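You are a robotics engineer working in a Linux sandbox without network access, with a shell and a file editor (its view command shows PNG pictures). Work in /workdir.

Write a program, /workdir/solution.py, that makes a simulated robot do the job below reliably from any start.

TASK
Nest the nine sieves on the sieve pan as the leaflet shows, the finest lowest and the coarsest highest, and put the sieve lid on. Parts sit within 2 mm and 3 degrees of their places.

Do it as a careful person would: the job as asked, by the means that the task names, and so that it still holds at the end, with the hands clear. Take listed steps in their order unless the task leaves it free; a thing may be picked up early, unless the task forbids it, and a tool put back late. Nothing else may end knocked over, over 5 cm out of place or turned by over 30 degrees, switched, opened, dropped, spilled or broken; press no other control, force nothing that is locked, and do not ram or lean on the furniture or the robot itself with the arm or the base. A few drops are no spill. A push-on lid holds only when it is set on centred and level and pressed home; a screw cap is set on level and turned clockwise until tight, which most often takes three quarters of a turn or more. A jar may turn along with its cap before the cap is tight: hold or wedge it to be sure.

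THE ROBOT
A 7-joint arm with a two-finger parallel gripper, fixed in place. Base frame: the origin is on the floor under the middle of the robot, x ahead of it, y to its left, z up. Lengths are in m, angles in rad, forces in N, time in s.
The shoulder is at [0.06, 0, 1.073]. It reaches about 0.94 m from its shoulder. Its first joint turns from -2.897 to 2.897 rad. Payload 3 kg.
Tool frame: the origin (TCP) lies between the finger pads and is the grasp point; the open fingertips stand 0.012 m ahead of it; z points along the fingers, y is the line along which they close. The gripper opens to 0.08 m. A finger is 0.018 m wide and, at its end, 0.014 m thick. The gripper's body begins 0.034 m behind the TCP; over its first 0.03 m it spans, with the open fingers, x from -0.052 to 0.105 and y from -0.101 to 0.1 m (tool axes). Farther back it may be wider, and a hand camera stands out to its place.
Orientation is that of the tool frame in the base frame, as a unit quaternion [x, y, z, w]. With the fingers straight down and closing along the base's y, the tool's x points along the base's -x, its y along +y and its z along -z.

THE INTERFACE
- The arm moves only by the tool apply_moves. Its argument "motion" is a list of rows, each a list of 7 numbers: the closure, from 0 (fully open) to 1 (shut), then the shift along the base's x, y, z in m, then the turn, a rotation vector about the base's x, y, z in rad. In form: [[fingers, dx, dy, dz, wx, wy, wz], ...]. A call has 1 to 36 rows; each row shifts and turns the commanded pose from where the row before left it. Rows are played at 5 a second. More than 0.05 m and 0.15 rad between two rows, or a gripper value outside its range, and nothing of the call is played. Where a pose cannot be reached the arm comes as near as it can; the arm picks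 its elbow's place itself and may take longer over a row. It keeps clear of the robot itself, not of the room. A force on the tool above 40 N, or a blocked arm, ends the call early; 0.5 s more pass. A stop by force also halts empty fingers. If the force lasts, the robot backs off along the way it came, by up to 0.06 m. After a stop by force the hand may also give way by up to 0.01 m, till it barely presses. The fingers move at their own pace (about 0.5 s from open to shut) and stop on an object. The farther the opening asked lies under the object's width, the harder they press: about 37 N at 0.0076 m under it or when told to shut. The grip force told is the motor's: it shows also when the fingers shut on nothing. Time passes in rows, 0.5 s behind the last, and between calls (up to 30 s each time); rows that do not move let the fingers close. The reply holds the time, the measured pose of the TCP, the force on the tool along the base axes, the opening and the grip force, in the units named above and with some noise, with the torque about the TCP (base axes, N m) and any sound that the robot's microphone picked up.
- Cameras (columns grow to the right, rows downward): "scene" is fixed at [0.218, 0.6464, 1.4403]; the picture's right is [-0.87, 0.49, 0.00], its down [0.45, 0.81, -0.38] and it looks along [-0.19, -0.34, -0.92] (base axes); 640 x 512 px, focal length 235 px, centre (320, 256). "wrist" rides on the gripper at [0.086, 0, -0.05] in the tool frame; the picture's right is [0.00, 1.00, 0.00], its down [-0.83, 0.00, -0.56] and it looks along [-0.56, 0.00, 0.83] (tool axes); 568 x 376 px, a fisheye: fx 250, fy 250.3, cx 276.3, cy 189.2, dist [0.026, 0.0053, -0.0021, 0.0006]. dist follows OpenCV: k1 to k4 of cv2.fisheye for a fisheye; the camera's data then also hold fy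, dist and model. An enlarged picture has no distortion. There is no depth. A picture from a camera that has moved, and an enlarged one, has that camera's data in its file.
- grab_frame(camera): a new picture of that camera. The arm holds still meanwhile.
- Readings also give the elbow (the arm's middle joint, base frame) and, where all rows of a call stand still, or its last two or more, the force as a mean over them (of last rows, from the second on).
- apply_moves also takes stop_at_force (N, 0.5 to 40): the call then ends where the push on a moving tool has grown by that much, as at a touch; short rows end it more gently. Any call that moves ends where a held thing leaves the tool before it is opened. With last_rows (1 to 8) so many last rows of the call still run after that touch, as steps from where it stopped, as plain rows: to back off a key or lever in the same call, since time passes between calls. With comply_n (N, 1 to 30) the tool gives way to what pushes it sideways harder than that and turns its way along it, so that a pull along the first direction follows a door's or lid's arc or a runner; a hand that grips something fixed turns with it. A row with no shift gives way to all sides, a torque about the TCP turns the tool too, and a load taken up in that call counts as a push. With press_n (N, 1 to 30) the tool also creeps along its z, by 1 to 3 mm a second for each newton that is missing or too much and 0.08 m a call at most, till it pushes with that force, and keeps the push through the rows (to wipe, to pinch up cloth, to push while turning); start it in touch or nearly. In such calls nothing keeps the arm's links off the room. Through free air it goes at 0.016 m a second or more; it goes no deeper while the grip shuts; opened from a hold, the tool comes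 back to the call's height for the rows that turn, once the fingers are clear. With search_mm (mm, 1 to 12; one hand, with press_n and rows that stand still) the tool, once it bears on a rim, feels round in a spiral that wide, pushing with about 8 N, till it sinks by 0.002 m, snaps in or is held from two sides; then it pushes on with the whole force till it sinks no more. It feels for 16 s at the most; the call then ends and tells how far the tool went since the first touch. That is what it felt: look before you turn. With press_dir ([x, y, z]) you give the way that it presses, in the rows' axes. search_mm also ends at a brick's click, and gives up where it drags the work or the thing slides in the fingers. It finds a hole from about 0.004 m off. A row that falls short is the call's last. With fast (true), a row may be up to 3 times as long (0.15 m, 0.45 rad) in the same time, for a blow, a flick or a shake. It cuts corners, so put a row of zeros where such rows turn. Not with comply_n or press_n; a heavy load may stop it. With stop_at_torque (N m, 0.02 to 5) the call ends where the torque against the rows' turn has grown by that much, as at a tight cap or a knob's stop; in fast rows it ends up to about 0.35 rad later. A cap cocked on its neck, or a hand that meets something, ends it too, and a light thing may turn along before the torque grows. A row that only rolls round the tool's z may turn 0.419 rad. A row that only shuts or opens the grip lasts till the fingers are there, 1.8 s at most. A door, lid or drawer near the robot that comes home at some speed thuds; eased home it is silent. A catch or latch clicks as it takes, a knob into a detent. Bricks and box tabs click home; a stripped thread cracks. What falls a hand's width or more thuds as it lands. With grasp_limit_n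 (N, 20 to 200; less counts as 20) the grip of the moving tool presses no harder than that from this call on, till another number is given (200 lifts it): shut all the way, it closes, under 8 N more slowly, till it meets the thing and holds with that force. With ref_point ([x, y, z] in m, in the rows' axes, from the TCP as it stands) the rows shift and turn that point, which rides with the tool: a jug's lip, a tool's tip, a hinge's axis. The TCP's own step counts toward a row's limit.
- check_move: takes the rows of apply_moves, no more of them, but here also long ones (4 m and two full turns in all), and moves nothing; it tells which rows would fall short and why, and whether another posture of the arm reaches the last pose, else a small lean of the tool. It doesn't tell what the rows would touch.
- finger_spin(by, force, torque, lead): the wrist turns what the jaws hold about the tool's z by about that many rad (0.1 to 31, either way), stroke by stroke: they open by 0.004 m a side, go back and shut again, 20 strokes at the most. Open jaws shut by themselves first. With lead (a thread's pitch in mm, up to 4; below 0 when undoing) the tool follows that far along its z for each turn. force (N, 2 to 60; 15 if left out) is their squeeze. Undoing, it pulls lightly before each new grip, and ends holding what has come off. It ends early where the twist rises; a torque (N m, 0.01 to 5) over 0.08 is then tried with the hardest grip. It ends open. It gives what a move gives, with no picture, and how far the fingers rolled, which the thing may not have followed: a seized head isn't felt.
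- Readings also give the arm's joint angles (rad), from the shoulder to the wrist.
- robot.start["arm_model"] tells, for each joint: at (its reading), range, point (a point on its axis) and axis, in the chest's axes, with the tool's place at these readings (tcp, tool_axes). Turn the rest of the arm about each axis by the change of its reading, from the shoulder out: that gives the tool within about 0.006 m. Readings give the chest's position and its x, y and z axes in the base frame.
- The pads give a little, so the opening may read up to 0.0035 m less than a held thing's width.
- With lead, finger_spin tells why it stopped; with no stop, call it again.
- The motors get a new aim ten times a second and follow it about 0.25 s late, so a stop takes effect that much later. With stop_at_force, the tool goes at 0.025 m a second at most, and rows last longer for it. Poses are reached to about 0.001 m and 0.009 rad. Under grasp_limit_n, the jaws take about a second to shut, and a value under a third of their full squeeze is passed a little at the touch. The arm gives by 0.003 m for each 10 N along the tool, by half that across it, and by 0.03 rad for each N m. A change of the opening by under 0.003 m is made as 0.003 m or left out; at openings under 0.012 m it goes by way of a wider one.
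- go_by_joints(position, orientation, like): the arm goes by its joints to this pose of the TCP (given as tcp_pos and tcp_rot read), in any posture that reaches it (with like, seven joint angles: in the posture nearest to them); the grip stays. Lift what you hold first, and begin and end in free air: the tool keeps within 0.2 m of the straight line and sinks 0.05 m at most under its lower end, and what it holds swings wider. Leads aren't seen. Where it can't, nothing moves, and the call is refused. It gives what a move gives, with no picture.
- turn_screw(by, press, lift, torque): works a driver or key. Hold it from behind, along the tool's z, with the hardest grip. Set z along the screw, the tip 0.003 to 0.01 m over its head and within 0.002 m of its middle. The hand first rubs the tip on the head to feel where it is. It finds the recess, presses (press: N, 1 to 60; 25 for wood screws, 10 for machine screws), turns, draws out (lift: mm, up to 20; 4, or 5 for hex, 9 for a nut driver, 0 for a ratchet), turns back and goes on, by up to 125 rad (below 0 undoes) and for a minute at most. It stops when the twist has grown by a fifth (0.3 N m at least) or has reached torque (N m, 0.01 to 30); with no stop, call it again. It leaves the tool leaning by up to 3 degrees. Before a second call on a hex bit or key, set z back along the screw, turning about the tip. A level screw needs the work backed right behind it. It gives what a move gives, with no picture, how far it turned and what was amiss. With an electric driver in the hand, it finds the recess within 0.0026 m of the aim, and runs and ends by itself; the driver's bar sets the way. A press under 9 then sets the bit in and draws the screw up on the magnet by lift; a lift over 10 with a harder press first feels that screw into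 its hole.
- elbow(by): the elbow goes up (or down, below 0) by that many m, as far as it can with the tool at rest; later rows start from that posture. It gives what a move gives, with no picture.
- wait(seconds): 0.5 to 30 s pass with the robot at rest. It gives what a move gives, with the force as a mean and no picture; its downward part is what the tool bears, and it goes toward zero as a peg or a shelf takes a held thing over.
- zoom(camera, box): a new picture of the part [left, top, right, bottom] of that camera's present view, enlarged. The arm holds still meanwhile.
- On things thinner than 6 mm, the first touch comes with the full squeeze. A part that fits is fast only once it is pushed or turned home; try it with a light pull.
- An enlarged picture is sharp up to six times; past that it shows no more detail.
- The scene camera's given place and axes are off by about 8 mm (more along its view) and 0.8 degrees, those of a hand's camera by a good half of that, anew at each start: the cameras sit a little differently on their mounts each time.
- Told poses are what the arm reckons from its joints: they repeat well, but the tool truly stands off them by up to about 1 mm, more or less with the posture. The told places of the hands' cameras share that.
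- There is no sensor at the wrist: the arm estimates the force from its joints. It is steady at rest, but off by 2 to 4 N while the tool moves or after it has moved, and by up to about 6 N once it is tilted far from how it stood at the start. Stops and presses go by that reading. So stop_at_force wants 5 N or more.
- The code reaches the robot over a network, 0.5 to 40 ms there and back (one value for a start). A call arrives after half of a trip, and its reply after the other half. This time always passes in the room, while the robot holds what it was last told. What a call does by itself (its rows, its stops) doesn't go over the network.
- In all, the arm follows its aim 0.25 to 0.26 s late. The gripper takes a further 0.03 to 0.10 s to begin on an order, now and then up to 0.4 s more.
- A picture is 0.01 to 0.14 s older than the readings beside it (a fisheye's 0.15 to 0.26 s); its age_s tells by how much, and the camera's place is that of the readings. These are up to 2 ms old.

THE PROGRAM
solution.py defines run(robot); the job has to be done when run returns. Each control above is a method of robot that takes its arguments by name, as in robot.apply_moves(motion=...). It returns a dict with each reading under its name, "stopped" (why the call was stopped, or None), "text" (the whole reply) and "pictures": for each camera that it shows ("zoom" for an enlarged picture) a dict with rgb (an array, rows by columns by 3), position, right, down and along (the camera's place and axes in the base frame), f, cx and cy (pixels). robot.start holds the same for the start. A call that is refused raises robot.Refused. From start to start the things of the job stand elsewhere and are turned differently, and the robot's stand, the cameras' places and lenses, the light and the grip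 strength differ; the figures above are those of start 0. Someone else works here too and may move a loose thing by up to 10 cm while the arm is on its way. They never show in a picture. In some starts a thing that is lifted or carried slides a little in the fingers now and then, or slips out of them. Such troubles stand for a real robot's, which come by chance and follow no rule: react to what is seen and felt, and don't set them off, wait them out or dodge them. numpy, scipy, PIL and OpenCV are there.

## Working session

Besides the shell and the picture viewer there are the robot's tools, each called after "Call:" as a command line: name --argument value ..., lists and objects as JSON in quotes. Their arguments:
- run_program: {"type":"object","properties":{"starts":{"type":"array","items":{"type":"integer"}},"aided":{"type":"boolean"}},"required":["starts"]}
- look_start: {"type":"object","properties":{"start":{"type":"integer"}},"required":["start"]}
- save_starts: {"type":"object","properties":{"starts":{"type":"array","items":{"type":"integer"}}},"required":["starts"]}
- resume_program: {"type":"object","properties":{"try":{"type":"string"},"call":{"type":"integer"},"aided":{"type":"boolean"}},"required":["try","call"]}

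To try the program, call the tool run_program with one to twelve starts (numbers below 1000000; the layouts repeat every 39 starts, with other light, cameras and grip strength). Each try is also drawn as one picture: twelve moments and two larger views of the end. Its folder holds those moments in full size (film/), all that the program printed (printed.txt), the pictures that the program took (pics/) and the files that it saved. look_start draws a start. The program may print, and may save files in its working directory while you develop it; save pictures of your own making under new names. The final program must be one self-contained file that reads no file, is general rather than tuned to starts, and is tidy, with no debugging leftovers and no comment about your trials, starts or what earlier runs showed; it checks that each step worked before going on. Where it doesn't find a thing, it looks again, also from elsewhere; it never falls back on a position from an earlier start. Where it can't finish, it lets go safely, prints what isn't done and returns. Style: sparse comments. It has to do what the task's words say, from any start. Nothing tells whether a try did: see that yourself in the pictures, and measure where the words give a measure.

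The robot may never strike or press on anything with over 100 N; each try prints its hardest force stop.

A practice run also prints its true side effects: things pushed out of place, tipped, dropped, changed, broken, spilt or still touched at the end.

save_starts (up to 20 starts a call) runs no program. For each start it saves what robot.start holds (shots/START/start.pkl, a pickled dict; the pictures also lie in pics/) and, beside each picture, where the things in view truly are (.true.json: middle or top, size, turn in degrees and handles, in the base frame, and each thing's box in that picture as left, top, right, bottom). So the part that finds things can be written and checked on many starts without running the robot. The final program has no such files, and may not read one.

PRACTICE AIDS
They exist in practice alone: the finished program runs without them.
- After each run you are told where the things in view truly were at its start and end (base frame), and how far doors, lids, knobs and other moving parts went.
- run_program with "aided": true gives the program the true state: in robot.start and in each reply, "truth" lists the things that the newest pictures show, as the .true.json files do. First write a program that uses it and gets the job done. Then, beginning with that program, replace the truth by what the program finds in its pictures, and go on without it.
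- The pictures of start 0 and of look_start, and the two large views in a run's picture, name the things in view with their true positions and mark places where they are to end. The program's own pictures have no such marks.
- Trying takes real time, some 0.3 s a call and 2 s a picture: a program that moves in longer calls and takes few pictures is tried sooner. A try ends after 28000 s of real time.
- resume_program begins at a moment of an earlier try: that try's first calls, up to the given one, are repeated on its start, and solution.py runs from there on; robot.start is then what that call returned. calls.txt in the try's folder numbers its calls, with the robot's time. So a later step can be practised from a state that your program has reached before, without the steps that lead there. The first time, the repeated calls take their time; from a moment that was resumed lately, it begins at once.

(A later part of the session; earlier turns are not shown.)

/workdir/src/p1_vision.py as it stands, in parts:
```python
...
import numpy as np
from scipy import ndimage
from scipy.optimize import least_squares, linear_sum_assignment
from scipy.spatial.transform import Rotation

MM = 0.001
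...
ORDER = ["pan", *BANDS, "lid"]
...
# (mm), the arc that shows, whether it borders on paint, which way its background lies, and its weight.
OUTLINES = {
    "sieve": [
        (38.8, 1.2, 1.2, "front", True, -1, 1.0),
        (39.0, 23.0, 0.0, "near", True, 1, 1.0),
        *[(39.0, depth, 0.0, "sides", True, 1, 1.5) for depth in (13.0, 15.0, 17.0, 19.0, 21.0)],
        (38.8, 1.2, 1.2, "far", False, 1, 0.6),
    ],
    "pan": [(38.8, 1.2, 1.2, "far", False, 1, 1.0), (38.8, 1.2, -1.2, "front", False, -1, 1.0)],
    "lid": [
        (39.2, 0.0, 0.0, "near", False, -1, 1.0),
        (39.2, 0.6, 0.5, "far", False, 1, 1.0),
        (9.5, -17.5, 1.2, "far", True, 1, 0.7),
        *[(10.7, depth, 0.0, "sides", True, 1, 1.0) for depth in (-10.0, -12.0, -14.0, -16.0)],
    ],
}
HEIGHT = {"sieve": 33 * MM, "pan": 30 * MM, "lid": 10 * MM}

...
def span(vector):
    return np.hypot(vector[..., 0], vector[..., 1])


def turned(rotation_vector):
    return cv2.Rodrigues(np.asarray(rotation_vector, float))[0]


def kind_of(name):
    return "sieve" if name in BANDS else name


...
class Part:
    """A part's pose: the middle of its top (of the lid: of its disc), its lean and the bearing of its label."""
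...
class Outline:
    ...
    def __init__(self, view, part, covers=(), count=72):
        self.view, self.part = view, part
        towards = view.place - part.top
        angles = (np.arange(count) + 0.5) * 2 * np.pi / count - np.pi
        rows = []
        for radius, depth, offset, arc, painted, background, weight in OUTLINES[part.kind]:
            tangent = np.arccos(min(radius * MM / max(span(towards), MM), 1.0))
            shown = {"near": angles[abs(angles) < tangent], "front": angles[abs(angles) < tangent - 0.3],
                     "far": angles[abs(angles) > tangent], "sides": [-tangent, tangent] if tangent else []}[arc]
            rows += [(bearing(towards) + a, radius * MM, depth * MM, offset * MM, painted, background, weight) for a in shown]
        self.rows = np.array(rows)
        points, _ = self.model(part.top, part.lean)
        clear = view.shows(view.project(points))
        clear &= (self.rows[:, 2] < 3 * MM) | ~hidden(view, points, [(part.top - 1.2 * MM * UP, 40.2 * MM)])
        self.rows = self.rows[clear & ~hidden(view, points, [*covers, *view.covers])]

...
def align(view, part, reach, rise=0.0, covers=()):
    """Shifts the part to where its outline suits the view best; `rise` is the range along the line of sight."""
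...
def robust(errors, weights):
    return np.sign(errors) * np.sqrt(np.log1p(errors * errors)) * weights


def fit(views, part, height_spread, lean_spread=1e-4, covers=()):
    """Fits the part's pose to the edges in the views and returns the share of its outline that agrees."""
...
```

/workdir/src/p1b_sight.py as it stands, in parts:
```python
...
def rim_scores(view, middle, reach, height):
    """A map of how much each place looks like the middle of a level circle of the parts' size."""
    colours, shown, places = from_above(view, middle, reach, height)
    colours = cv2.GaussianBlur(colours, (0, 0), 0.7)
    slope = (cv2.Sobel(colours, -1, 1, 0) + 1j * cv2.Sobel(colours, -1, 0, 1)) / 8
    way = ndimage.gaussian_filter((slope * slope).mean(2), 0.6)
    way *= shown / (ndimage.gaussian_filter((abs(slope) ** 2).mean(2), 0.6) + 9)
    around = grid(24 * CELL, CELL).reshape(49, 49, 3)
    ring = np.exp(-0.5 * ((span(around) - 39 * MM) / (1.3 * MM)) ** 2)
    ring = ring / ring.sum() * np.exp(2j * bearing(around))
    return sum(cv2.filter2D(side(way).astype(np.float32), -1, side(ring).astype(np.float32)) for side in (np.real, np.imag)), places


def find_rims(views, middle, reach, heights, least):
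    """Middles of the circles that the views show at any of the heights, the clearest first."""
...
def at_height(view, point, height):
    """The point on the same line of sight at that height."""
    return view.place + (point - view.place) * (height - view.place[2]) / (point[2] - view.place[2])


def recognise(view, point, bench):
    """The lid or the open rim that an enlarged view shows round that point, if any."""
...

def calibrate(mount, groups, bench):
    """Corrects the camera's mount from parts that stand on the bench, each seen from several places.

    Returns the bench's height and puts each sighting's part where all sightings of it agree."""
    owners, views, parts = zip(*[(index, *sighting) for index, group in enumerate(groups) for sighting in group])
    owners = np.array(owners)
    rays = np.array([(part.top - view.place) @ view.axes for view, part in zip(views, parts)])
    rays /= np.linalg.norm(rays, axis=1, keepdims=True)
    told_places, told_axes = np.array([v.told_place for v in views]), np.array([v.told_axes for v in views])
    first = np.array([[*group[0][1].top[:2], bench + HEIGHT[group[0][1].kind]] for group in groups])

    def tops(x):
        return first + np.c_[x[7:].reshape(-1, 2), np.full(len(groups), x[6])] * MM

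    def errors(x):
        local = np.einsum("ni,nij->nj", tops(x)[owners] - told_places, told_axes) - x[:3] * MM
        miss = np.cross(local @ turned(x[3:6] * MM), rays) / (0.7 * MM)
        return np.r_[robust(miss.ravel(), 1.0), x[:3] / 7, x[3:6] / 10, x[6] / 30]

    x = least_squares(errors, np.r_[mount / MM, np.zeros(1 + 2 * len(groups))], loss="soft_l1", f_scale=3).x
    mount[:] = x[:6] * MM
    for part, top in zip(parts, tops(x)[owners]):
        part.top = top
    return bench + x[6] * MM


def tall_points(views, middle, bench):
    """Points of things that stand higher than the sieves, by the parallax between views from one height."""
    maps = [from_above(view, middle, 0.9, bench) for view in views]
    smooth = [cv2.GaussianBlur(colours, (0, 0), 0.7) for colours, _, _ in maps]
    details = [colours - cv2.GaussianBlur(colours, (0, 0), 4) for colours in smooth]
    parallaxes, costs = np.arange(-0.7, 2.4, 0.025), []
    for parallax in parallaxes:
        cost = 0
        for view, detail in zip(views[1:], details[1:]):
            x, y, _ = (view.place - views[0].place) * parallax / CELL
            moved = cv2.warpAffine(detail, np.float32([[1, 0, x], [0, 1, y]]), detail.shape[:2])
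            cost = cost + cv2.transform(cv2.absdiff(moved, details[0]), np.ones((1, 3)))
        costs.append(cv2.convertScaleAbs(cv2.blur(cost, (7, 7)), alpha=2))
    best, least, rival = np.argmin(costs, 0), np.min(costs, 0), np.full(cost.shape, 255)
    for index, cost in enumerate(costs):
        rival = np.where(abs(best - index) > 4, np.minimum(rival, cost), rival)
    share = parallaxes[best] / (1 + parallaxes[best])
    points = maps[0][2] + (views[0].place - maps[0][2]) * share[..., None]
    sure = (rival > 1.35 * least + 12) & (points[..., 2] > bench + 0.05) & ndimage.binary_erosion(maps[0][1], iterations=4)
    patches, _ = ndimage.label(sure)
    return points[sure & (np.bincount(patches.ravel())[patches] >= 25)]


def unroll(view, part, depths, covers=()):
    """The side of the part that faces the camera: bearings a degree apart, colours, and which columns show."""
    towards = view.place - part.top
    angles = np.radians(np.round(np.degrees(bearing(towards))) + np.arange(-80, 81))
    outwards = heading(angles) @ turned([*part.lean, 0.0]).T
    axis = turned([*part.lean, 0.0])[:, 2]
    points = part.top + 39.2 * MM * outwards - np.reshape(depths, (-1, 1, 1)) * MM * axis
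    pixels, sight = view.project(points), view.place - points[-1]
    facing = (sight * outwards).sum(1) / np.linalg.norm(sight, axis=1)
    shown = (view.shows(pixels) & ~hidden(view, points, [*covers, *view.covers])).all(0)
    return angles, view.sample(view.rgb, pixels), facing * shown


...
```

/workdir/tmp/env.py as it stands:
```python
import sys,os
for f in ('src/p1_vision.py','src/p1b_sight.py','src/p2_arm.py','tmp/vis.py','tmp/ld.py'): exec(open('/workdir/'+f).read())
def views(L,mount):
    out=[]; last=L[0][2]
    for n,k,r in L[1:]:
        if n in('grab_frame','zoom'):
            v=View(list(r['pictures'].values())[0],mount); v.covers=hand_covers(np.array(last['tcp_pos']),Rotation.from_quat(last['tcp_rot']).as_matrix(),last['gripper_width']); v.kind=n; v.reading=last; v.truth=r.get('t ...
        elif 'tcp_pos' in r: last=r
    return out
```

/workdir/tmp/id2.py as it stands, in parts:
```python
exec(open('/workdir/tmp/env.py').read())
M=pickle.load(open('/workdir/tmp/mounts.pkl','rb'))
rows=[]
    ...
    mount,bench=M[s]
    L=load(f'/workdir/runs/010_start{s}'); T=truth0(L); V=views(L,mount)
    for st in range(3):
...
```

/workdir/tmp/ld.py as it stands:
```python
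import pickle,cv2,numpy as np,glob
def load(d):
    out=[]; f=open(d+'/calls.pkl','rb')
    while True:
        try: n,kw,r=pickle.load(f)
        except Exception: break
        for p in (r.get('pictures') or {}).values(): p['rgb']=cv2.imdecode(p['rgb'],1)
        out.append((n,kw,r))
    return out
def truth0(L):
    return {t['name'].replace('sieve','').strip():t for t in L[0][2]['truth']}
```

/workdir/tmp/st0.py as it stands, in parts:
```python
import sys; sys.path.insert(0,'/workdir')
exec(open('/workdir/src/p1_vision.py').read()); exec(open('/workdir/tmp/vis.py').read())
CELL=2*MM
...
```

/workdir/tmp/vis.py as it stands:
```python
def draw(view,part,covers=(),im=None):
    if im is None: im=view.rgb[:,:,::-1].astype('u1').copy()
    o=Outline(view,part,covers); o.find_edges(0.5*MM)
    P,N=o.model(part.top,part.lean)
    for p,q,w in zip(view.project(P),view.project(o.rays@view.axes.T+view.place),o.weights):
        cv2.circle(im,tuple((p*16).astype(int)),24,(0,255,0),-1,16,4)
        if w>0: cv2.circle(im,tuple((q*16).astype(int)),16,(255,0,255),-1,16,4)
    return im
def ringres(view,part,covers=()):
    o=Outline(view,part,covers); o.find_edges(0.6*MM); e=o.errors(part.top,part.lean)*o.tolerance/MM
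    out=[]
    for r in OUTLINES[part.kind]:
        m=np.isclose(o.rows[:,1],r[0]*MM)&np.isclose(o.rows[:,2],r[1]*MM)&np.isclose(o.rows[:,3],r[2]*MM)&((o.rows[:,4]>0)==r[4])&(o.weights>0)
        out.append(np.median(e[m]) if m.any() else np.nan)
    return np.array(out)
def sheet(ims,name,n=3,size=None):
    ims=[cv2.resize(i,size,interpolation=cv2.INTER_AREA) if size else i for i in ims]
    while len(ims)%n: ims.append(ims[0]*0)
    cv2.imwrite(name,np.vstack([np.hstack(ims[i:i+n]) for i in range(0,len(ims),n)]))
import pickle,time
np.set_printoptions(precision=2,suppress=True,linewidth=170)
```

View /workdir/tmp/a.jpg

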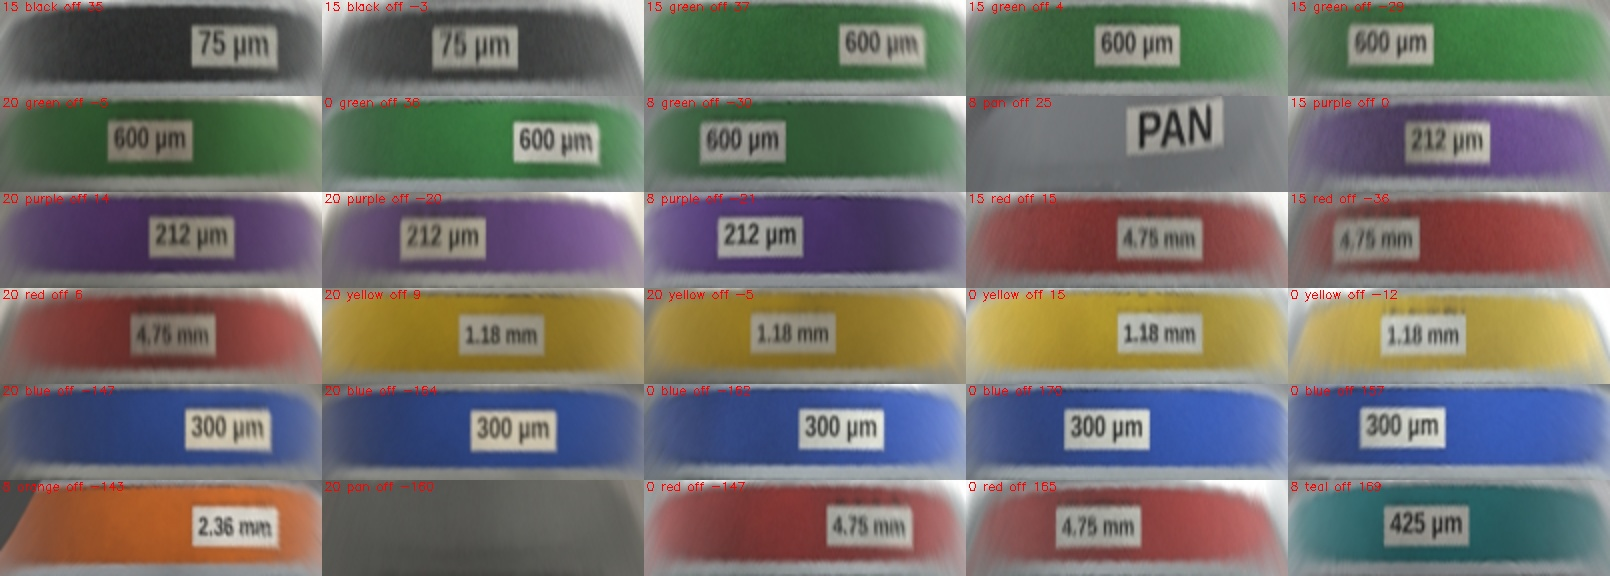

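```bash
cd /workdir; python - <<'EOF'
p='/workdir/src/p1b_sight.py'; s=open(p).read()
a=s.index('def calibrate'); b=s.index('def tall_points')
s=s[:a]+'''def calibrate(mount, sightings, bench, bench_spread):
    """Corrects the camera's mount from (view, part) pairs of parts on the bench, and returns the bench's height."""
    views, parts = zip(*sightings)
    _, first, owners = np.unique([part.name for part in parts], return_index=True, return_inverse=True)
    told_places, told_axes = np.array([v.told_place for v in views]), np.array([v.told_axes for v in views])
    stations = fclusterdata(told_places, 5 * MM, "distance") - 1
    seen = np.array([(part.top - view.place) @ view.axes for view, part in sightings])
    distances = np.linalg.norm(seen, axis=1, keepdims=True)
    rays = seen / distances
    along = (0.3 * MM + 0.004 * distances) * [[1 if part.kind == "sieve" else 4] for part in parts]
    tops = np.array([[*parts[i].top[:2], bench + HEIGHT[parts[i].kind]] for i in first])[owners]
    guess = np.r_[mount / MM, np.zeros(1 + 2 * len(first) + 6 * (stations.max() + 1))]

    def errors(x):
        shifts, slips = x[7:7 + 2 * len(first)].reshape(-1, 2), x[7 + 2 * len(first):].reshape(-1, 6)
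        sight = tops + np.c_[shifts[owners], np.full(len(parts), x[6])] * MM - told_places
        sight = sight + slips[stations, :3] * MM + np.cross(slips[stations, 3:] * MM, sight)
        miss = (np.einsum("ni,nij->nj", sight, told_axes) - x[:3] * MM) @ turned(x[3:6] * MM) - seen
        depth = (miss * rays).sum(1, keepdims=True)
        miss = np.c_[(miss - depth * rays) / (0.3 * MM), depth / along]
        return np.r_[robust(miss.ravel(), 1.4), (slips / [1, 1, 1, 2, 2, 2]).ravel(), x[:3] / 7, x[3:6] / 10, x[6] * MM / bench_spread]

    x = least_squares(errors, guess, xtol=1e-4).x
    mount[:] = x[:6] * MM
    for view, part, top in zip(views, parts, seen):
        part.top = view.place + view.axes @ top
    return bench + x[6] * MM


'''+s[b:]
open(p,'w').write(s)
p='/workdir/src/p1_vision.py'; s=open(p).read()
s=s.replace('from scipy import ndimage\n','from scipy import ndimage\nfrom scipy.cluster.hierarchy import fclusterdata\n')
open(p,'w').write(s)
EOF
cat > tmp/id1.py <<'EOF'
exec(open('/workdir/tmp/env.py').read())
OUT={}
for s in (15,20,0,8):
    mount=np.zeros(6); bench=0.74
    L=load(f'/workdir/runs/010_start{s}'); T=truth0(L); V=views(L,mount)
    C={n:np.array([*T[n]['centre'][:2],0.74+HEIGHT[kind_of(n)]]) for n in ORDER}; mid=np.mean(list(C.values()),0)
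    S=[]; t0=time.time()
    for st in range(3):
        W=V[st*14:st*14+3]; Z=V[st*14+3:st*14+14]
        P=find_rims(W,mid,0.6,[bench+0.033,bench+0.01],0.3)
        for k,n in enumerate(ORDER):
            D=span(P-C[n])
            if D.min()>0.04: continue
            p=recognise(Z[k],P[D.argmin()],bench)
            if p is None or (p.name=='lid')!=(n=='lid'): continue
            q=Part(n,p.top); align(Z[k],q,3*MM,12*MM); sup=fit([Z[k]],q,15*MM)
            if sup>0.5: S.append((Z[k],q))
    def report(tag):
        e=np.array([p.top-C[p.name] for v,p in S])*1000
        print(s,tag,len(S),'mount',mount*1000,'bench %.1f'%(bench*1000),'err med',np.median(e,0),'mad',np.median(abs(e-np.median(e,0)),0),'%.1fs'%(time.time()-t0))
    for it in range(2):
        bench=calibrate(mount,S,bench,0.03); report('far')
        for v,q in S:
            q.top=at_height(v,q.top,bench+HEIGHT[q.kind]); align(v,q,1.5*MM,3*MM); fit([v],q,5*MM)
    for k,v in enumerate(V[42:46]):
        q=Part('pan',[*np.median([p.top for _,p in S if p.name=='pan'],0)[:2],bench+0.03]); align(v,q,6*MM,4*MM); sup=fit([v],q,5*MM); S.append((v,q)); print('    pan',sup,(q.top-C['pan'])*1000)
    bench=calibrate(mount,S,bench,0.03); report('near')
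    bench=calibrate(mount,S,0.74,0.0005); report('touch')
    for v,q in S[-4:]:
        align(v,q,1*MM,1*MM); sup=fit([v],q,5*MM); print('    pan',sup,(q.top-C['pan'])*1000)
    for v in V[46:]:
        q=Part('lid',C['lid']); align(v,q,6*MM,4*MM); sup=fit([v],q,5*MM); print('    lid',sup,(q.top-C['lid'])*1000)
    print('  by station',[np.median([(p.top-C[p.name])*1000 for v,p in S if np.linalg.norm(v.told_place-V[st*14+3].told_place)<0.005],0) for st in range(3)])
    OUT[s]=(mount,bench)
pickle.dump(OUT,open('/workdir/tmp/mounts.pkl','wb'))
EOF
python tmp/id1.py
```

```text
15 far 28 mount [ -0.57   3.59  -7.28   0.39 -10.73  -8.77] bench 750.6 err med [-0.1  -1.06 10.37] mad [1.83 1.86 0.76] 5.5s
15 far 28 mount [ -0.81   3.26  -7.67  -0.78 -10.21  -8.34] bench 751.4 err med [-0.48 -1.11 11.49] mad [1.72 2.22 0.6 ] 6.9s
    pan 0.546875 [-0.36 -0.09  8.3 ]
    pan 0.8939393939393939 [1.27 2.76 5.13]
    pan 0.53125 [-0.75 -1.08  8.28]
    pan 0.984375 [-2.35 -3.04  5.73]
15 near 32 mount [ -1.1    3.2   -7.06  -0.09 -10.06  -8.73] bench 749.9 err med [-0.4  -1.04 10.67] mad [1.52 2.09 0.75] 8.5s
15 touch 32 mount [ -1.07  -1.84   1.02   0.57 -10.13  -8.69] bench 740.2 err med [-0.92 -0.66  1.12] mad [2.39 2.   0.83] 8.7s
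    pan 0.65625 [-0.19 -0.76 -1.83]
    pan 0.8939393939393939 [ 1.75  3.1  -5.14]
    pan 0.53125 [-1.02 -0.57 -1.95]
    pan 0.984375 [-2.86 -3.29 -4.52]
    lid 0.7842401500938089 [ 3.25  0.63 -4.99]
    lid 0.8499061913696062 [-0.16  2.56 -4.8 ]
  by station [array([-2.61, -1.94,  0.85]), array([1.64, 0.33, 2.11]), array([-0.03, -2.97,  1.03])]
20 far 28 mount [-0.21  5.01  6.34  0.63 -3.54 -2.77] bench 753.6 err med [ 0.88  1.83 13.5 ] mad [1.68 2.47 0.78] 5.2s
20 far 28 mount [ 0.16  5.34  6.02  1.04 -3.57 -2.37] bench 754.0 err med [ 0.69  1.94 13.69] mad [1.87 2.36 0.73] 6.6s
    pan 0.8333333333333334 [ 2.   -0.98  7.88]
    pan 0.7878787878787878 [3.41 3.49 8.03]
    pan 0.803030303030303 [-0.82  4.85  8.62]
    pan 0.8636363636363636 [-2.49  1.24  8.38]
20 near 32 mount [-0.05  5.04  5.99  1.4  -3.4  -2.52] bench 753.0 err med [ 0.32  1.72 13.39] mad [1.61 2.54 0.82] 8.6s
20 touch 32 mount [-0.03 -1.54 16.62  2.38 -3.45 -2.45] bench 740.3 err med [-0.51  1.6   0.7 ] mad [1.62 2.63 0.99] 8.7s
    pan 0.8181818181818182 [ 1.83 -1.11 -4.79]
    pan 0.8484848484848485 [ 3.65  3.45 -4.81]
    pan 0.7878787878787878 [-0.65  5.   -4.13]
    pan 0.8636363636363636 [-2.65  1.37 -4.43]
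    lid 0.831144465290807 [ 3.6   0.75 -4.62]
    lid 0.8686679174484054 [ 2.83  4.15 -4.58]
  by station [array([-1.49,  3.9 ,  0.69]), array([1.43, 2.  , 2.34]), array([-0.02, -0.93,  0.3 ])]
0 far 27 mount [-8.73  6.54 -1.78 -5.54 -0.5   3.47] bench 752.1 err med [-3.24  0.94 11.96] mad [2.17 1.72 0.61] 4.7s
0 far 27 mount [-8.48  6.77 -1.88 -5.47 -0.85  3.26] bench 752.6 err med [-3.27  1.   12.54] mad [2.16 1.98 0.44] 5.8s
    pan 0.875 [0.4  0.55 6.25]
    pan 0.859375 [-2.6   3.31  6.45]
    pan 0.71875 [-4.95  0.56  7.03]
    pan 0.5606060606060606 [-1.93  0.72 10.  ]
0 near 31 mount [-8.77  6.72 -1.06 -4.56  0.43  1.59] bench 750.8 err med [-2.88  1.07 11.54] mad [1.9  1.45 0.76] 7.2s
0 touch 31 mount [-8.75  1.1   7.69 -4.37  0.26  1.62] bench 740.3 err med [-3.43  0.99  1.25] mad [1.97 1.89 0.73] 7.3s
    pan 0.8636363636363636 [ 0.89  0.34 -5.01]
    pan 0.859375 [-2.31  3.85 -4.82]
    pan 0.828125 [-5.95  0.95 -4.73]
    pan 0.6212121212121212 [-2.1  -0.05 -1.52]
    lid 0.75609756097561 [-0.44  2.61 -4.81]
    lid 0.9061913696060039 [-3.37  3.23 -4.61]
  by station [array([-4.61,  1.36,  1.25]), array([-1.36,  2.96,  2.06]), array([-4.07, -1.2 ,  1.19])]
8 far 28 mount [ 4.3   5.68  1.54  1.03 -0.68  4.94] bench 752.4 err med [-1.71 -0.99 12.34] mad [1.57 2.18 0.65] 4.8s
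8 far 28 mount [ 5.02  5.24  1.96 -0.32 -1.23  4.34] bench 752.3 err med [-2.19 -0.68 12.37] mad [1.47 2.02 0.44] 6.1s
    pan 0.9090909090909091 [ 0.24 -2.79  6.59]
    pan 0.9696969696969697 [-0.47  0.51  6.39]
    pan 0.8939393939393939 [-3.92  0.    6.76]
    pan 0.9393939393939394 [-3.63 -3.    6.99]
8 near 32 mount [ 4.64  5.95  1.49  1.43 -1.4   5.52] bench 751.9 err med [-1.72 -1.2  12.54] mad [1.65 1.96 0.5 ] 7.6s
8 touch 32 mount [ 4.78 -0.12 11.23  2.13 -1.12  5.51] bench 740.3 err med [-2.14 -1.09  1.06] mad [1.87 1.99 0.58] 7.7s
    pan 0.8484848484848485 [ 0.57 -3.25 -4.38]
    pan 0.9545454545454546 [-0.03  0.82 -4.65]
    pan 0.8787878787878788 [-4.15  0.47 -4.16]
    pan 0.9848484848484849 [-4.14 -3.26 -4.04]
    lid 0.8874296435272045 [-0.   -0.73 -4.92]
    lid 0.8405253283302065 [-2.07  1.1  -4.48]
  by station [array([-4.4 , -0.87,  0.89]), array([-0.13,  0.38,  2.16]), array([-1.89, -3.09,  1.06])]
```

```bash
cd /workdir; cat > tmp/cal0.py <<'EOF'
exec(open('/workdir/tmp/env.py').read())
M=pickle.load(open('/workdir/tmp/mounts.pkl','rb')); ALL={}
for s in (15,20,0,8):
    mount,bench=M[s]
    L=load(f'/workdir/runs/010_start{s}'); T=truth0(L); V=views(L,mount)
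    C={n:np.array([*T[n]['centre'][:2],0.74+HEIGHT[kind_of(n)]]) for n in ORDER}
    S=[(st,V[st*14+3+k],n) for st in range(3) for k,n in enumerate(ORDER)]+[(3+k,v,'pan' if k<4 else 'lid') for k,v in enumerate(V[42:])]
    obs=[]
    for st,v,n in S:
        q=Part(n,C[n]); align(v,q,6*MM,6*MM); sup=fit([v],q,15*MM)
        if sup>0.7: obs.append((st,n,v.told_place,v.told_axes,(q.top-v.place)@v.axes,C[n]))
    ALL[s]=obs
pickle.dump(ALL,open('/workdir/tmp/obs.pkl','wb'))
EOF
python tmp/cal0.py; cat > tmp/cal1.py <<'EOF'
exec(open('/workdir/tmp/env.py').read())
ALL=pickle.load(open('/workdir/tmp/obs.pkl','rb'))
for mode in ('size','size+focal'):
  for s,obs in ALL.items():
    def res(x,raw=False):
        out=[]
        for st,n,pl,ax,m,c in obs:
            q=(c-pl-ax@x[:3]*MM)@(ax@turned(x[3:6]*MM))
            m2=m*(1+x[6+['sieve','pan','lid'].index(kind_of(n))]/100)*[1,1,1+(x[9]/100 if 'focal' in mode else 0)]
            e=(m2-q)/MM; u=q/np.linalg.norm(q); r=np.linalg.norm(q)
            out.append(e@ax.T if raw else (e-u*(e@u)*(1-1/(1+r*3)))*(2 if st>2 else 1))
        return np.array(out) if raw else np.r_[np.concatenate(out),x[9]*0.01]
    x=least_squares(res,np.zeros(10),loss='soft_l1').x
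    r=res(x,True); st=np.array([o[0] for o in obs]); print(mode,s,len(obs),x)
    print('     ',*[np.median(r[st==k],0).round(1) for k in np.unique(st)],'mad',np.median(abs(r[st<3]),0))
EOF
python tmp/cal1.py
```

```text
size 15 34 [ -0.54  -2.45  -6.14  -2.94 -10.89  -8.32   1.56   0.62   0.83   0.  ]
      [-0.2 -1.   0.4] [-0.1  0.2  0.2] [-0.9 -0.2  0.2] [ 0.1 -0.4 -0. ] [-0.3  0.3 -0.1] [-0.4 -0.8  0.5] [ 0.3 -0.7 -0.4] [-0.  -0.7 -0.2] mad [0.49 0.43 0.58]
size 20 36 [-0.88 -2.01  8.33  0.36 -4.51 -3.1   1.79  1.7   1.5   0.  ]
      [-0.8  0.9  0.2] [0.  0.4 0.2] [0.9 0.8 0.1] [-0.6  1.5 -0.1] [ 0.9  1.2 -0.1] [ 0.5  2.8 -0.8] [0.4 3.2 0.3] [-0.   1.4  0. ] [0.9 1.  0.1] mad [0.66 0.74 0.47]
size 0 36 [-10.45   1.18   0.74  -6.84  -2.07   0.96   1.62   0.83   1.38   0.  ]
      [-2.  -1.4  0.5] [-0.3  0.   0.2] [-1.1  1.4 -0. ] [-2.3 -0.9 -0.1] [-1.4  0.5  0.1] [-2.   1.6  0.7] [-3.8  1.   0.7] [-1.9 -0.1 -0.9] [-1.4  0.9 -0.7] mad [1.14 1.21 0.72]
size 8 36 [ 4.78  0.86  5.17 -0.47 -1.5   6.13  1.57  0.07  1.3   0.  ]
      [-0.1 -1.7 -0.2] [-0.1 -0.5  0.5] [-1.8  0.3  0.1] [-1.1 -3.1 -0.2] [-1.3 -1.   1. ] [-3.4 -0.9 -0. ] [-2.6 -1.6  1.6] [-1.1 -1.2 -1. ] [-2.1 -0.  -0.6] mad [0.66 0.61 0.36]
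size+focal 15 34 [ -0.54  -2.48  -6.68  -3.01 -10.87  -8.32   1.53   0.78   0.94   0.13]
      [-0.2 -1.   0.4] [-0.   0.2  0.3] [-0.9 -0.1  0.1] [ 0.1 -0.4  0. ] [-0.4  0.2 -0. ] [-0.4 -0.8  0.6] [ 0.2 -0.7 -0.3] [ 0.  -0.8 -0.1] mad [0.47 0.44 0.64]
size+focal 20 36 [-0.85 -2.1   7.75  0.16 -4.55 -3.14  1.75  1.78  1.56  0.16]
      [-0.7  0.7  0.1] [0.1 0.3 0.4] [ 0.9  0.8 -0.2] [-0.6  1.7  0.1] [0.7 1.2 0. ] [ 0.6  2.6 -0.6] [0.6 3.2 0.4] [-0.2  1.4  0.2] [0.8 0.9 0.2] mad [0.68 0.69 0.43]
size+focal 0 36 [-10.52   1.1   -0.43  -7.09  -1.91   0.95   1.54   1.2    1.51   0.3 ]
      [-1.8 -1.3  0.5] [-0.3 -0.   0.4] [-1.1  1.5  0. ] [-2.4 -0.8 -0. ] [-1.4  0.4  0.1] [-1.9  1.6  0.8] [-3.8  1.1  0.8] [-2.1 -0.2 -0.6] [-1.3  0.7 -0.4] mad [1.07 1.09 0.65]
size+focal 8 36 [ 4.92  0.64  3.52 -1.02 -1.76  6.07  1.46  0.6   1.53  0.44]
      [-0.1 -1.4 -0.3] [-0.1 -0.2  0.6] [-1.7  0.4 -0.1] [-1.3 -2.9 -0.1] [-1.4 -1.1  1.1] [-3.2 -1.1  0.1] [-2.4 -1.5  1.7] [-1.5 -1.2 -0.7] [-2.2 -0.5 -0.3] mad [0.42 0.52 0.44]
```

```bash
cd /workdir; python - <<'EOF'
p='/workdir/src/p1_vision.py'; s=open(p).read()
a=s.index('OUTLINES = {'); b=s.index('HEIGHT = {')
s=s[:a]+'''OUTLINES = {
    "sieve": [
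        (39.4, 1.2, 1.2, "front", True, -1, 1.0),
        (39.6, 23.2, 0.0, "near", True, 1, 1.0),
        *[(39.65, depth, 0.0, "sides", True, 1, 1.5) for depth in (13.0, 15.0, 17.0, 19.0, 21.0)],
        (39.4, 1.2, 1.2, "far", False, 1, 0.6),
    ],
    "pan": [(39.4, 1.2, 1.2, "far", False, 1, 1.0), (39.4, 1.2, -1.2, "front", False, -1, 1.0)],
    "lid": [
        (39.7, 0.0, 0.0, "near", False, -1, 1.0),
        (39.8, 0.6, 0.5, "far", False, 1, 1.0),
        (9.7, -17.7, 1.2, "far", True, 1, 0.7),
        *[(10.9, depth, 0.0, "sides", True, 1, 1.0) for depth in (-10.0, -12.0, -14.0, -16.0)],
    ],
}
'''+s[b:]
s=s.replace("40.2 * MM)])","40.8 * MM)])")
open(p,'w').write(s)
p='/workdir/src/p1b_sight.py'; s=open(p).read()
s=s.replace("39.2 * MM * outwards","39.8 * MM * outwards").replace("span(around) - 39 * MM","span(around) - 39.5 * MM")
open(p,'w').write(s)
EOF
python tmp/id1.py | grep -v "^    lid"
```

```text
15 far 29 mount [ -0.54  -0.83  -7.28   0.53 -10.81  -8.37] bench 741.2 err med [-0.65 -1.09  1.16] mad [0.44 0.52 0.75] 5.8s
15 far 29 mount [ -0.38  -2.    -6.57  -0.88 -10.55  -8.21] bench 740.7 err med [-0.9  -0.97  0.63] mad [0.41 0.43 0.36] 7.5s
    pan 0.7878787878787878 [ 0.82 -0.49 -0.71]
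    pan 0.8939393939393939 [-0.2   0.96 -0.8 ]
    pan 0.53125 [ 1.03 -2.7   2.44]
    pan 0.984375 [-0.62 -1.44 -0.17]
15 near 33 mount [ -1.04  -1.99  -6.63  -0.75 -10.02  -9.2 ] bench 740.6 err med [-0.64 -1.2   0.66] mad [0.52 0.45 0.48] 9.2s
15 touch 33 mount [ -1.04  -2.3   -6.13  -0.71 -10.03  -9.19] bench 740.0 err med [-0.58 -1.18  0.07] mad [0.56 0.46 0.47] 9.3s
    pan 0.8181818181818182 [ 0.31 -1.1  -0.84]
    pan 0.8787878787878788 [ 0.31  0.66 -1.37]
    pan 0.546875 [ 1.37 -2.23  1.89]
    pan 0.984375 [-1.06 -1.07 -0.73]
  by station [array([-1.31, -1.3 ,  0.04]), array([-0.51, -0.96,  0.23]), array([-0.28, -1.63,  0.22])]
20 far 28 mount [ 0.22 -0.08  7.91  1.09 -4.   -3.  ] bench 742.5 err med [0.2  1.86 2.56] mad [0.44 0.3  0.59] 5.2s
20 far 28 mount [ 0.29  0.14  6.89  0.8  -3.72 -2.43] bench 743.6 err med [-0.22  1.9   3.65] mad [0.37 0.38 0.48] 6.7s
    pan 0.803030303030303 [0.92 1.37 2.54]
    pan 0.8181818181818182 [1.06 2.67 2.52]
    pan 0.7878787878787878 [-0.14  2.4   3.17]
    pan 0.8636363636363636 [-0.02  1.74  2.91]
20 near 32 mount [-0.04  0.46  6.57  0.43 -3.55 -3.17] bench 744.1 err med [0.1  1.94 4.04] mad [0.52 0.43 0.52] 8.6s
20 touch 32 mount [-0.04 -1.63  9.93  0.74 -3.57 -3.16] bench 740.1 err med [0.03 1.81 0.08] mad [0.42 0.44 0.57] 8.7s
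    pan 0.803030303030303 [ 0.75  1.02 -0.99]
    pan 0.8333333333333334 [ 1.4   2.44 -0.96]
    pan 0.7878787878787878 [ 0.09  2.74 -0.34]
    pan 0.8636363636363636 [-0.33  1.98 -0.59]
  by station [array([-0.39,  1.9 ,  0.18]), array([0.28, 1.63, 0.58]), array([-0.17,  1.48, -0.37])]
0 far 24 mount [-8.53  1.43 -0.87 -5.41 -0.89  3.41] bench 741.6 err med [-3.64  0.37  1.75] mad [0.2  0.35 0.26] 4.7s
0 far 24 mount [-9.01  1.57 -0.51 -5.02 -0.47  3.49] bench 741.5 err med [-3.36  0.28  1.58] mad [0.31 0.23 0.36] 5.9s
    pan 0.78125 [-1.39 -0.04 -1.13]
    pan 0.84375 [-3.04  1.09  0.29]
    pan 0.71875 [-2.71 -0.05  0.95]
    pan 0.953125 [-2.24  0.18  0.95]
0 near 28 mount [-9.23  1.95 -0.76 -4.93 -0.62  3.12] bench 741.7 err med [-3.01  0.17  1.94] mad [0.33 0.27 0.49] 7.5s
0 touch 28 mount [-9.23  1.05  0.61 -4.97 -0.63  3.08] bench 740.0 err med [-2.97  0.17  0.34] mad [0.28 0.33 0.49] 7.7s
    pan 0.71875 [-1.23 -0.35 -2.33]
    pan 0.859375 [-2.74  1.2  -0.94]
    pan 0.71875 [-2.8   0.26 -0.29]
    pan 0.953125 [-2.56  0.12 -0.29]
  by station [array([-3.21,  0.1 ,  0.57]), array([-2.9 ,  0.58,  0.34]), array([-3.06,  0.07,  0.52])]
8 far 29 mount [ 4.61  0.88  2.66  1.63 -0.75  5.03] bench 741.9 err med [-1.88 -1.93  1.79] mad [0.42 0.44 0.7 ] 5.0s
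8 far 29 mount [ 4.65  0.92  2.4   0.54 -1.01  4.44] bench 742.5 err med [-1.58 -1.66  2.65] mad [0.29 0.4  0.33] 6.1s
    pan 0.8636363636363636 [-1.55 -3.03  0.26]
    pan 0.9545454545454546 [-1.4  -1.42  1.51]
    pan 0.8939393939393939 [-2.   -1.11  1.97]
    pan 0.9545454545454546 [-2.44 -1.22  2.13]
8 near 33 mount [ 5.04  0.78  2.49  0.8  -1.81  5.7 ] bench 742.1 err med [-1.81 -1.83  2.28] mad [0.29 0.44 0.43] 7.7s
8 touch 33 mount [ 5.03 -0.29  4.2   0.93 -1.82  5.83] bench 740.1 err med [-1.76 -1.94  0.26] mad [0.48 0.39 0.44] 7.9s
    pan 0.8636363636363636 [-1.45 -2.78 -1.95]
    pan 0.9545454545454546 [-1.64 -1.3  -0.71]
    pan 0.8939393939393939 [-2.14 -1.34 -0.24]
    pan 0.9545454545454546 [-2.23 -1.38 -0.1 ]
  by station [array([-2.43, -1.77,  0.44]), array([-1.38, -2.05,  0.32]), array([-1.56, -2.08,  0.57])]
```

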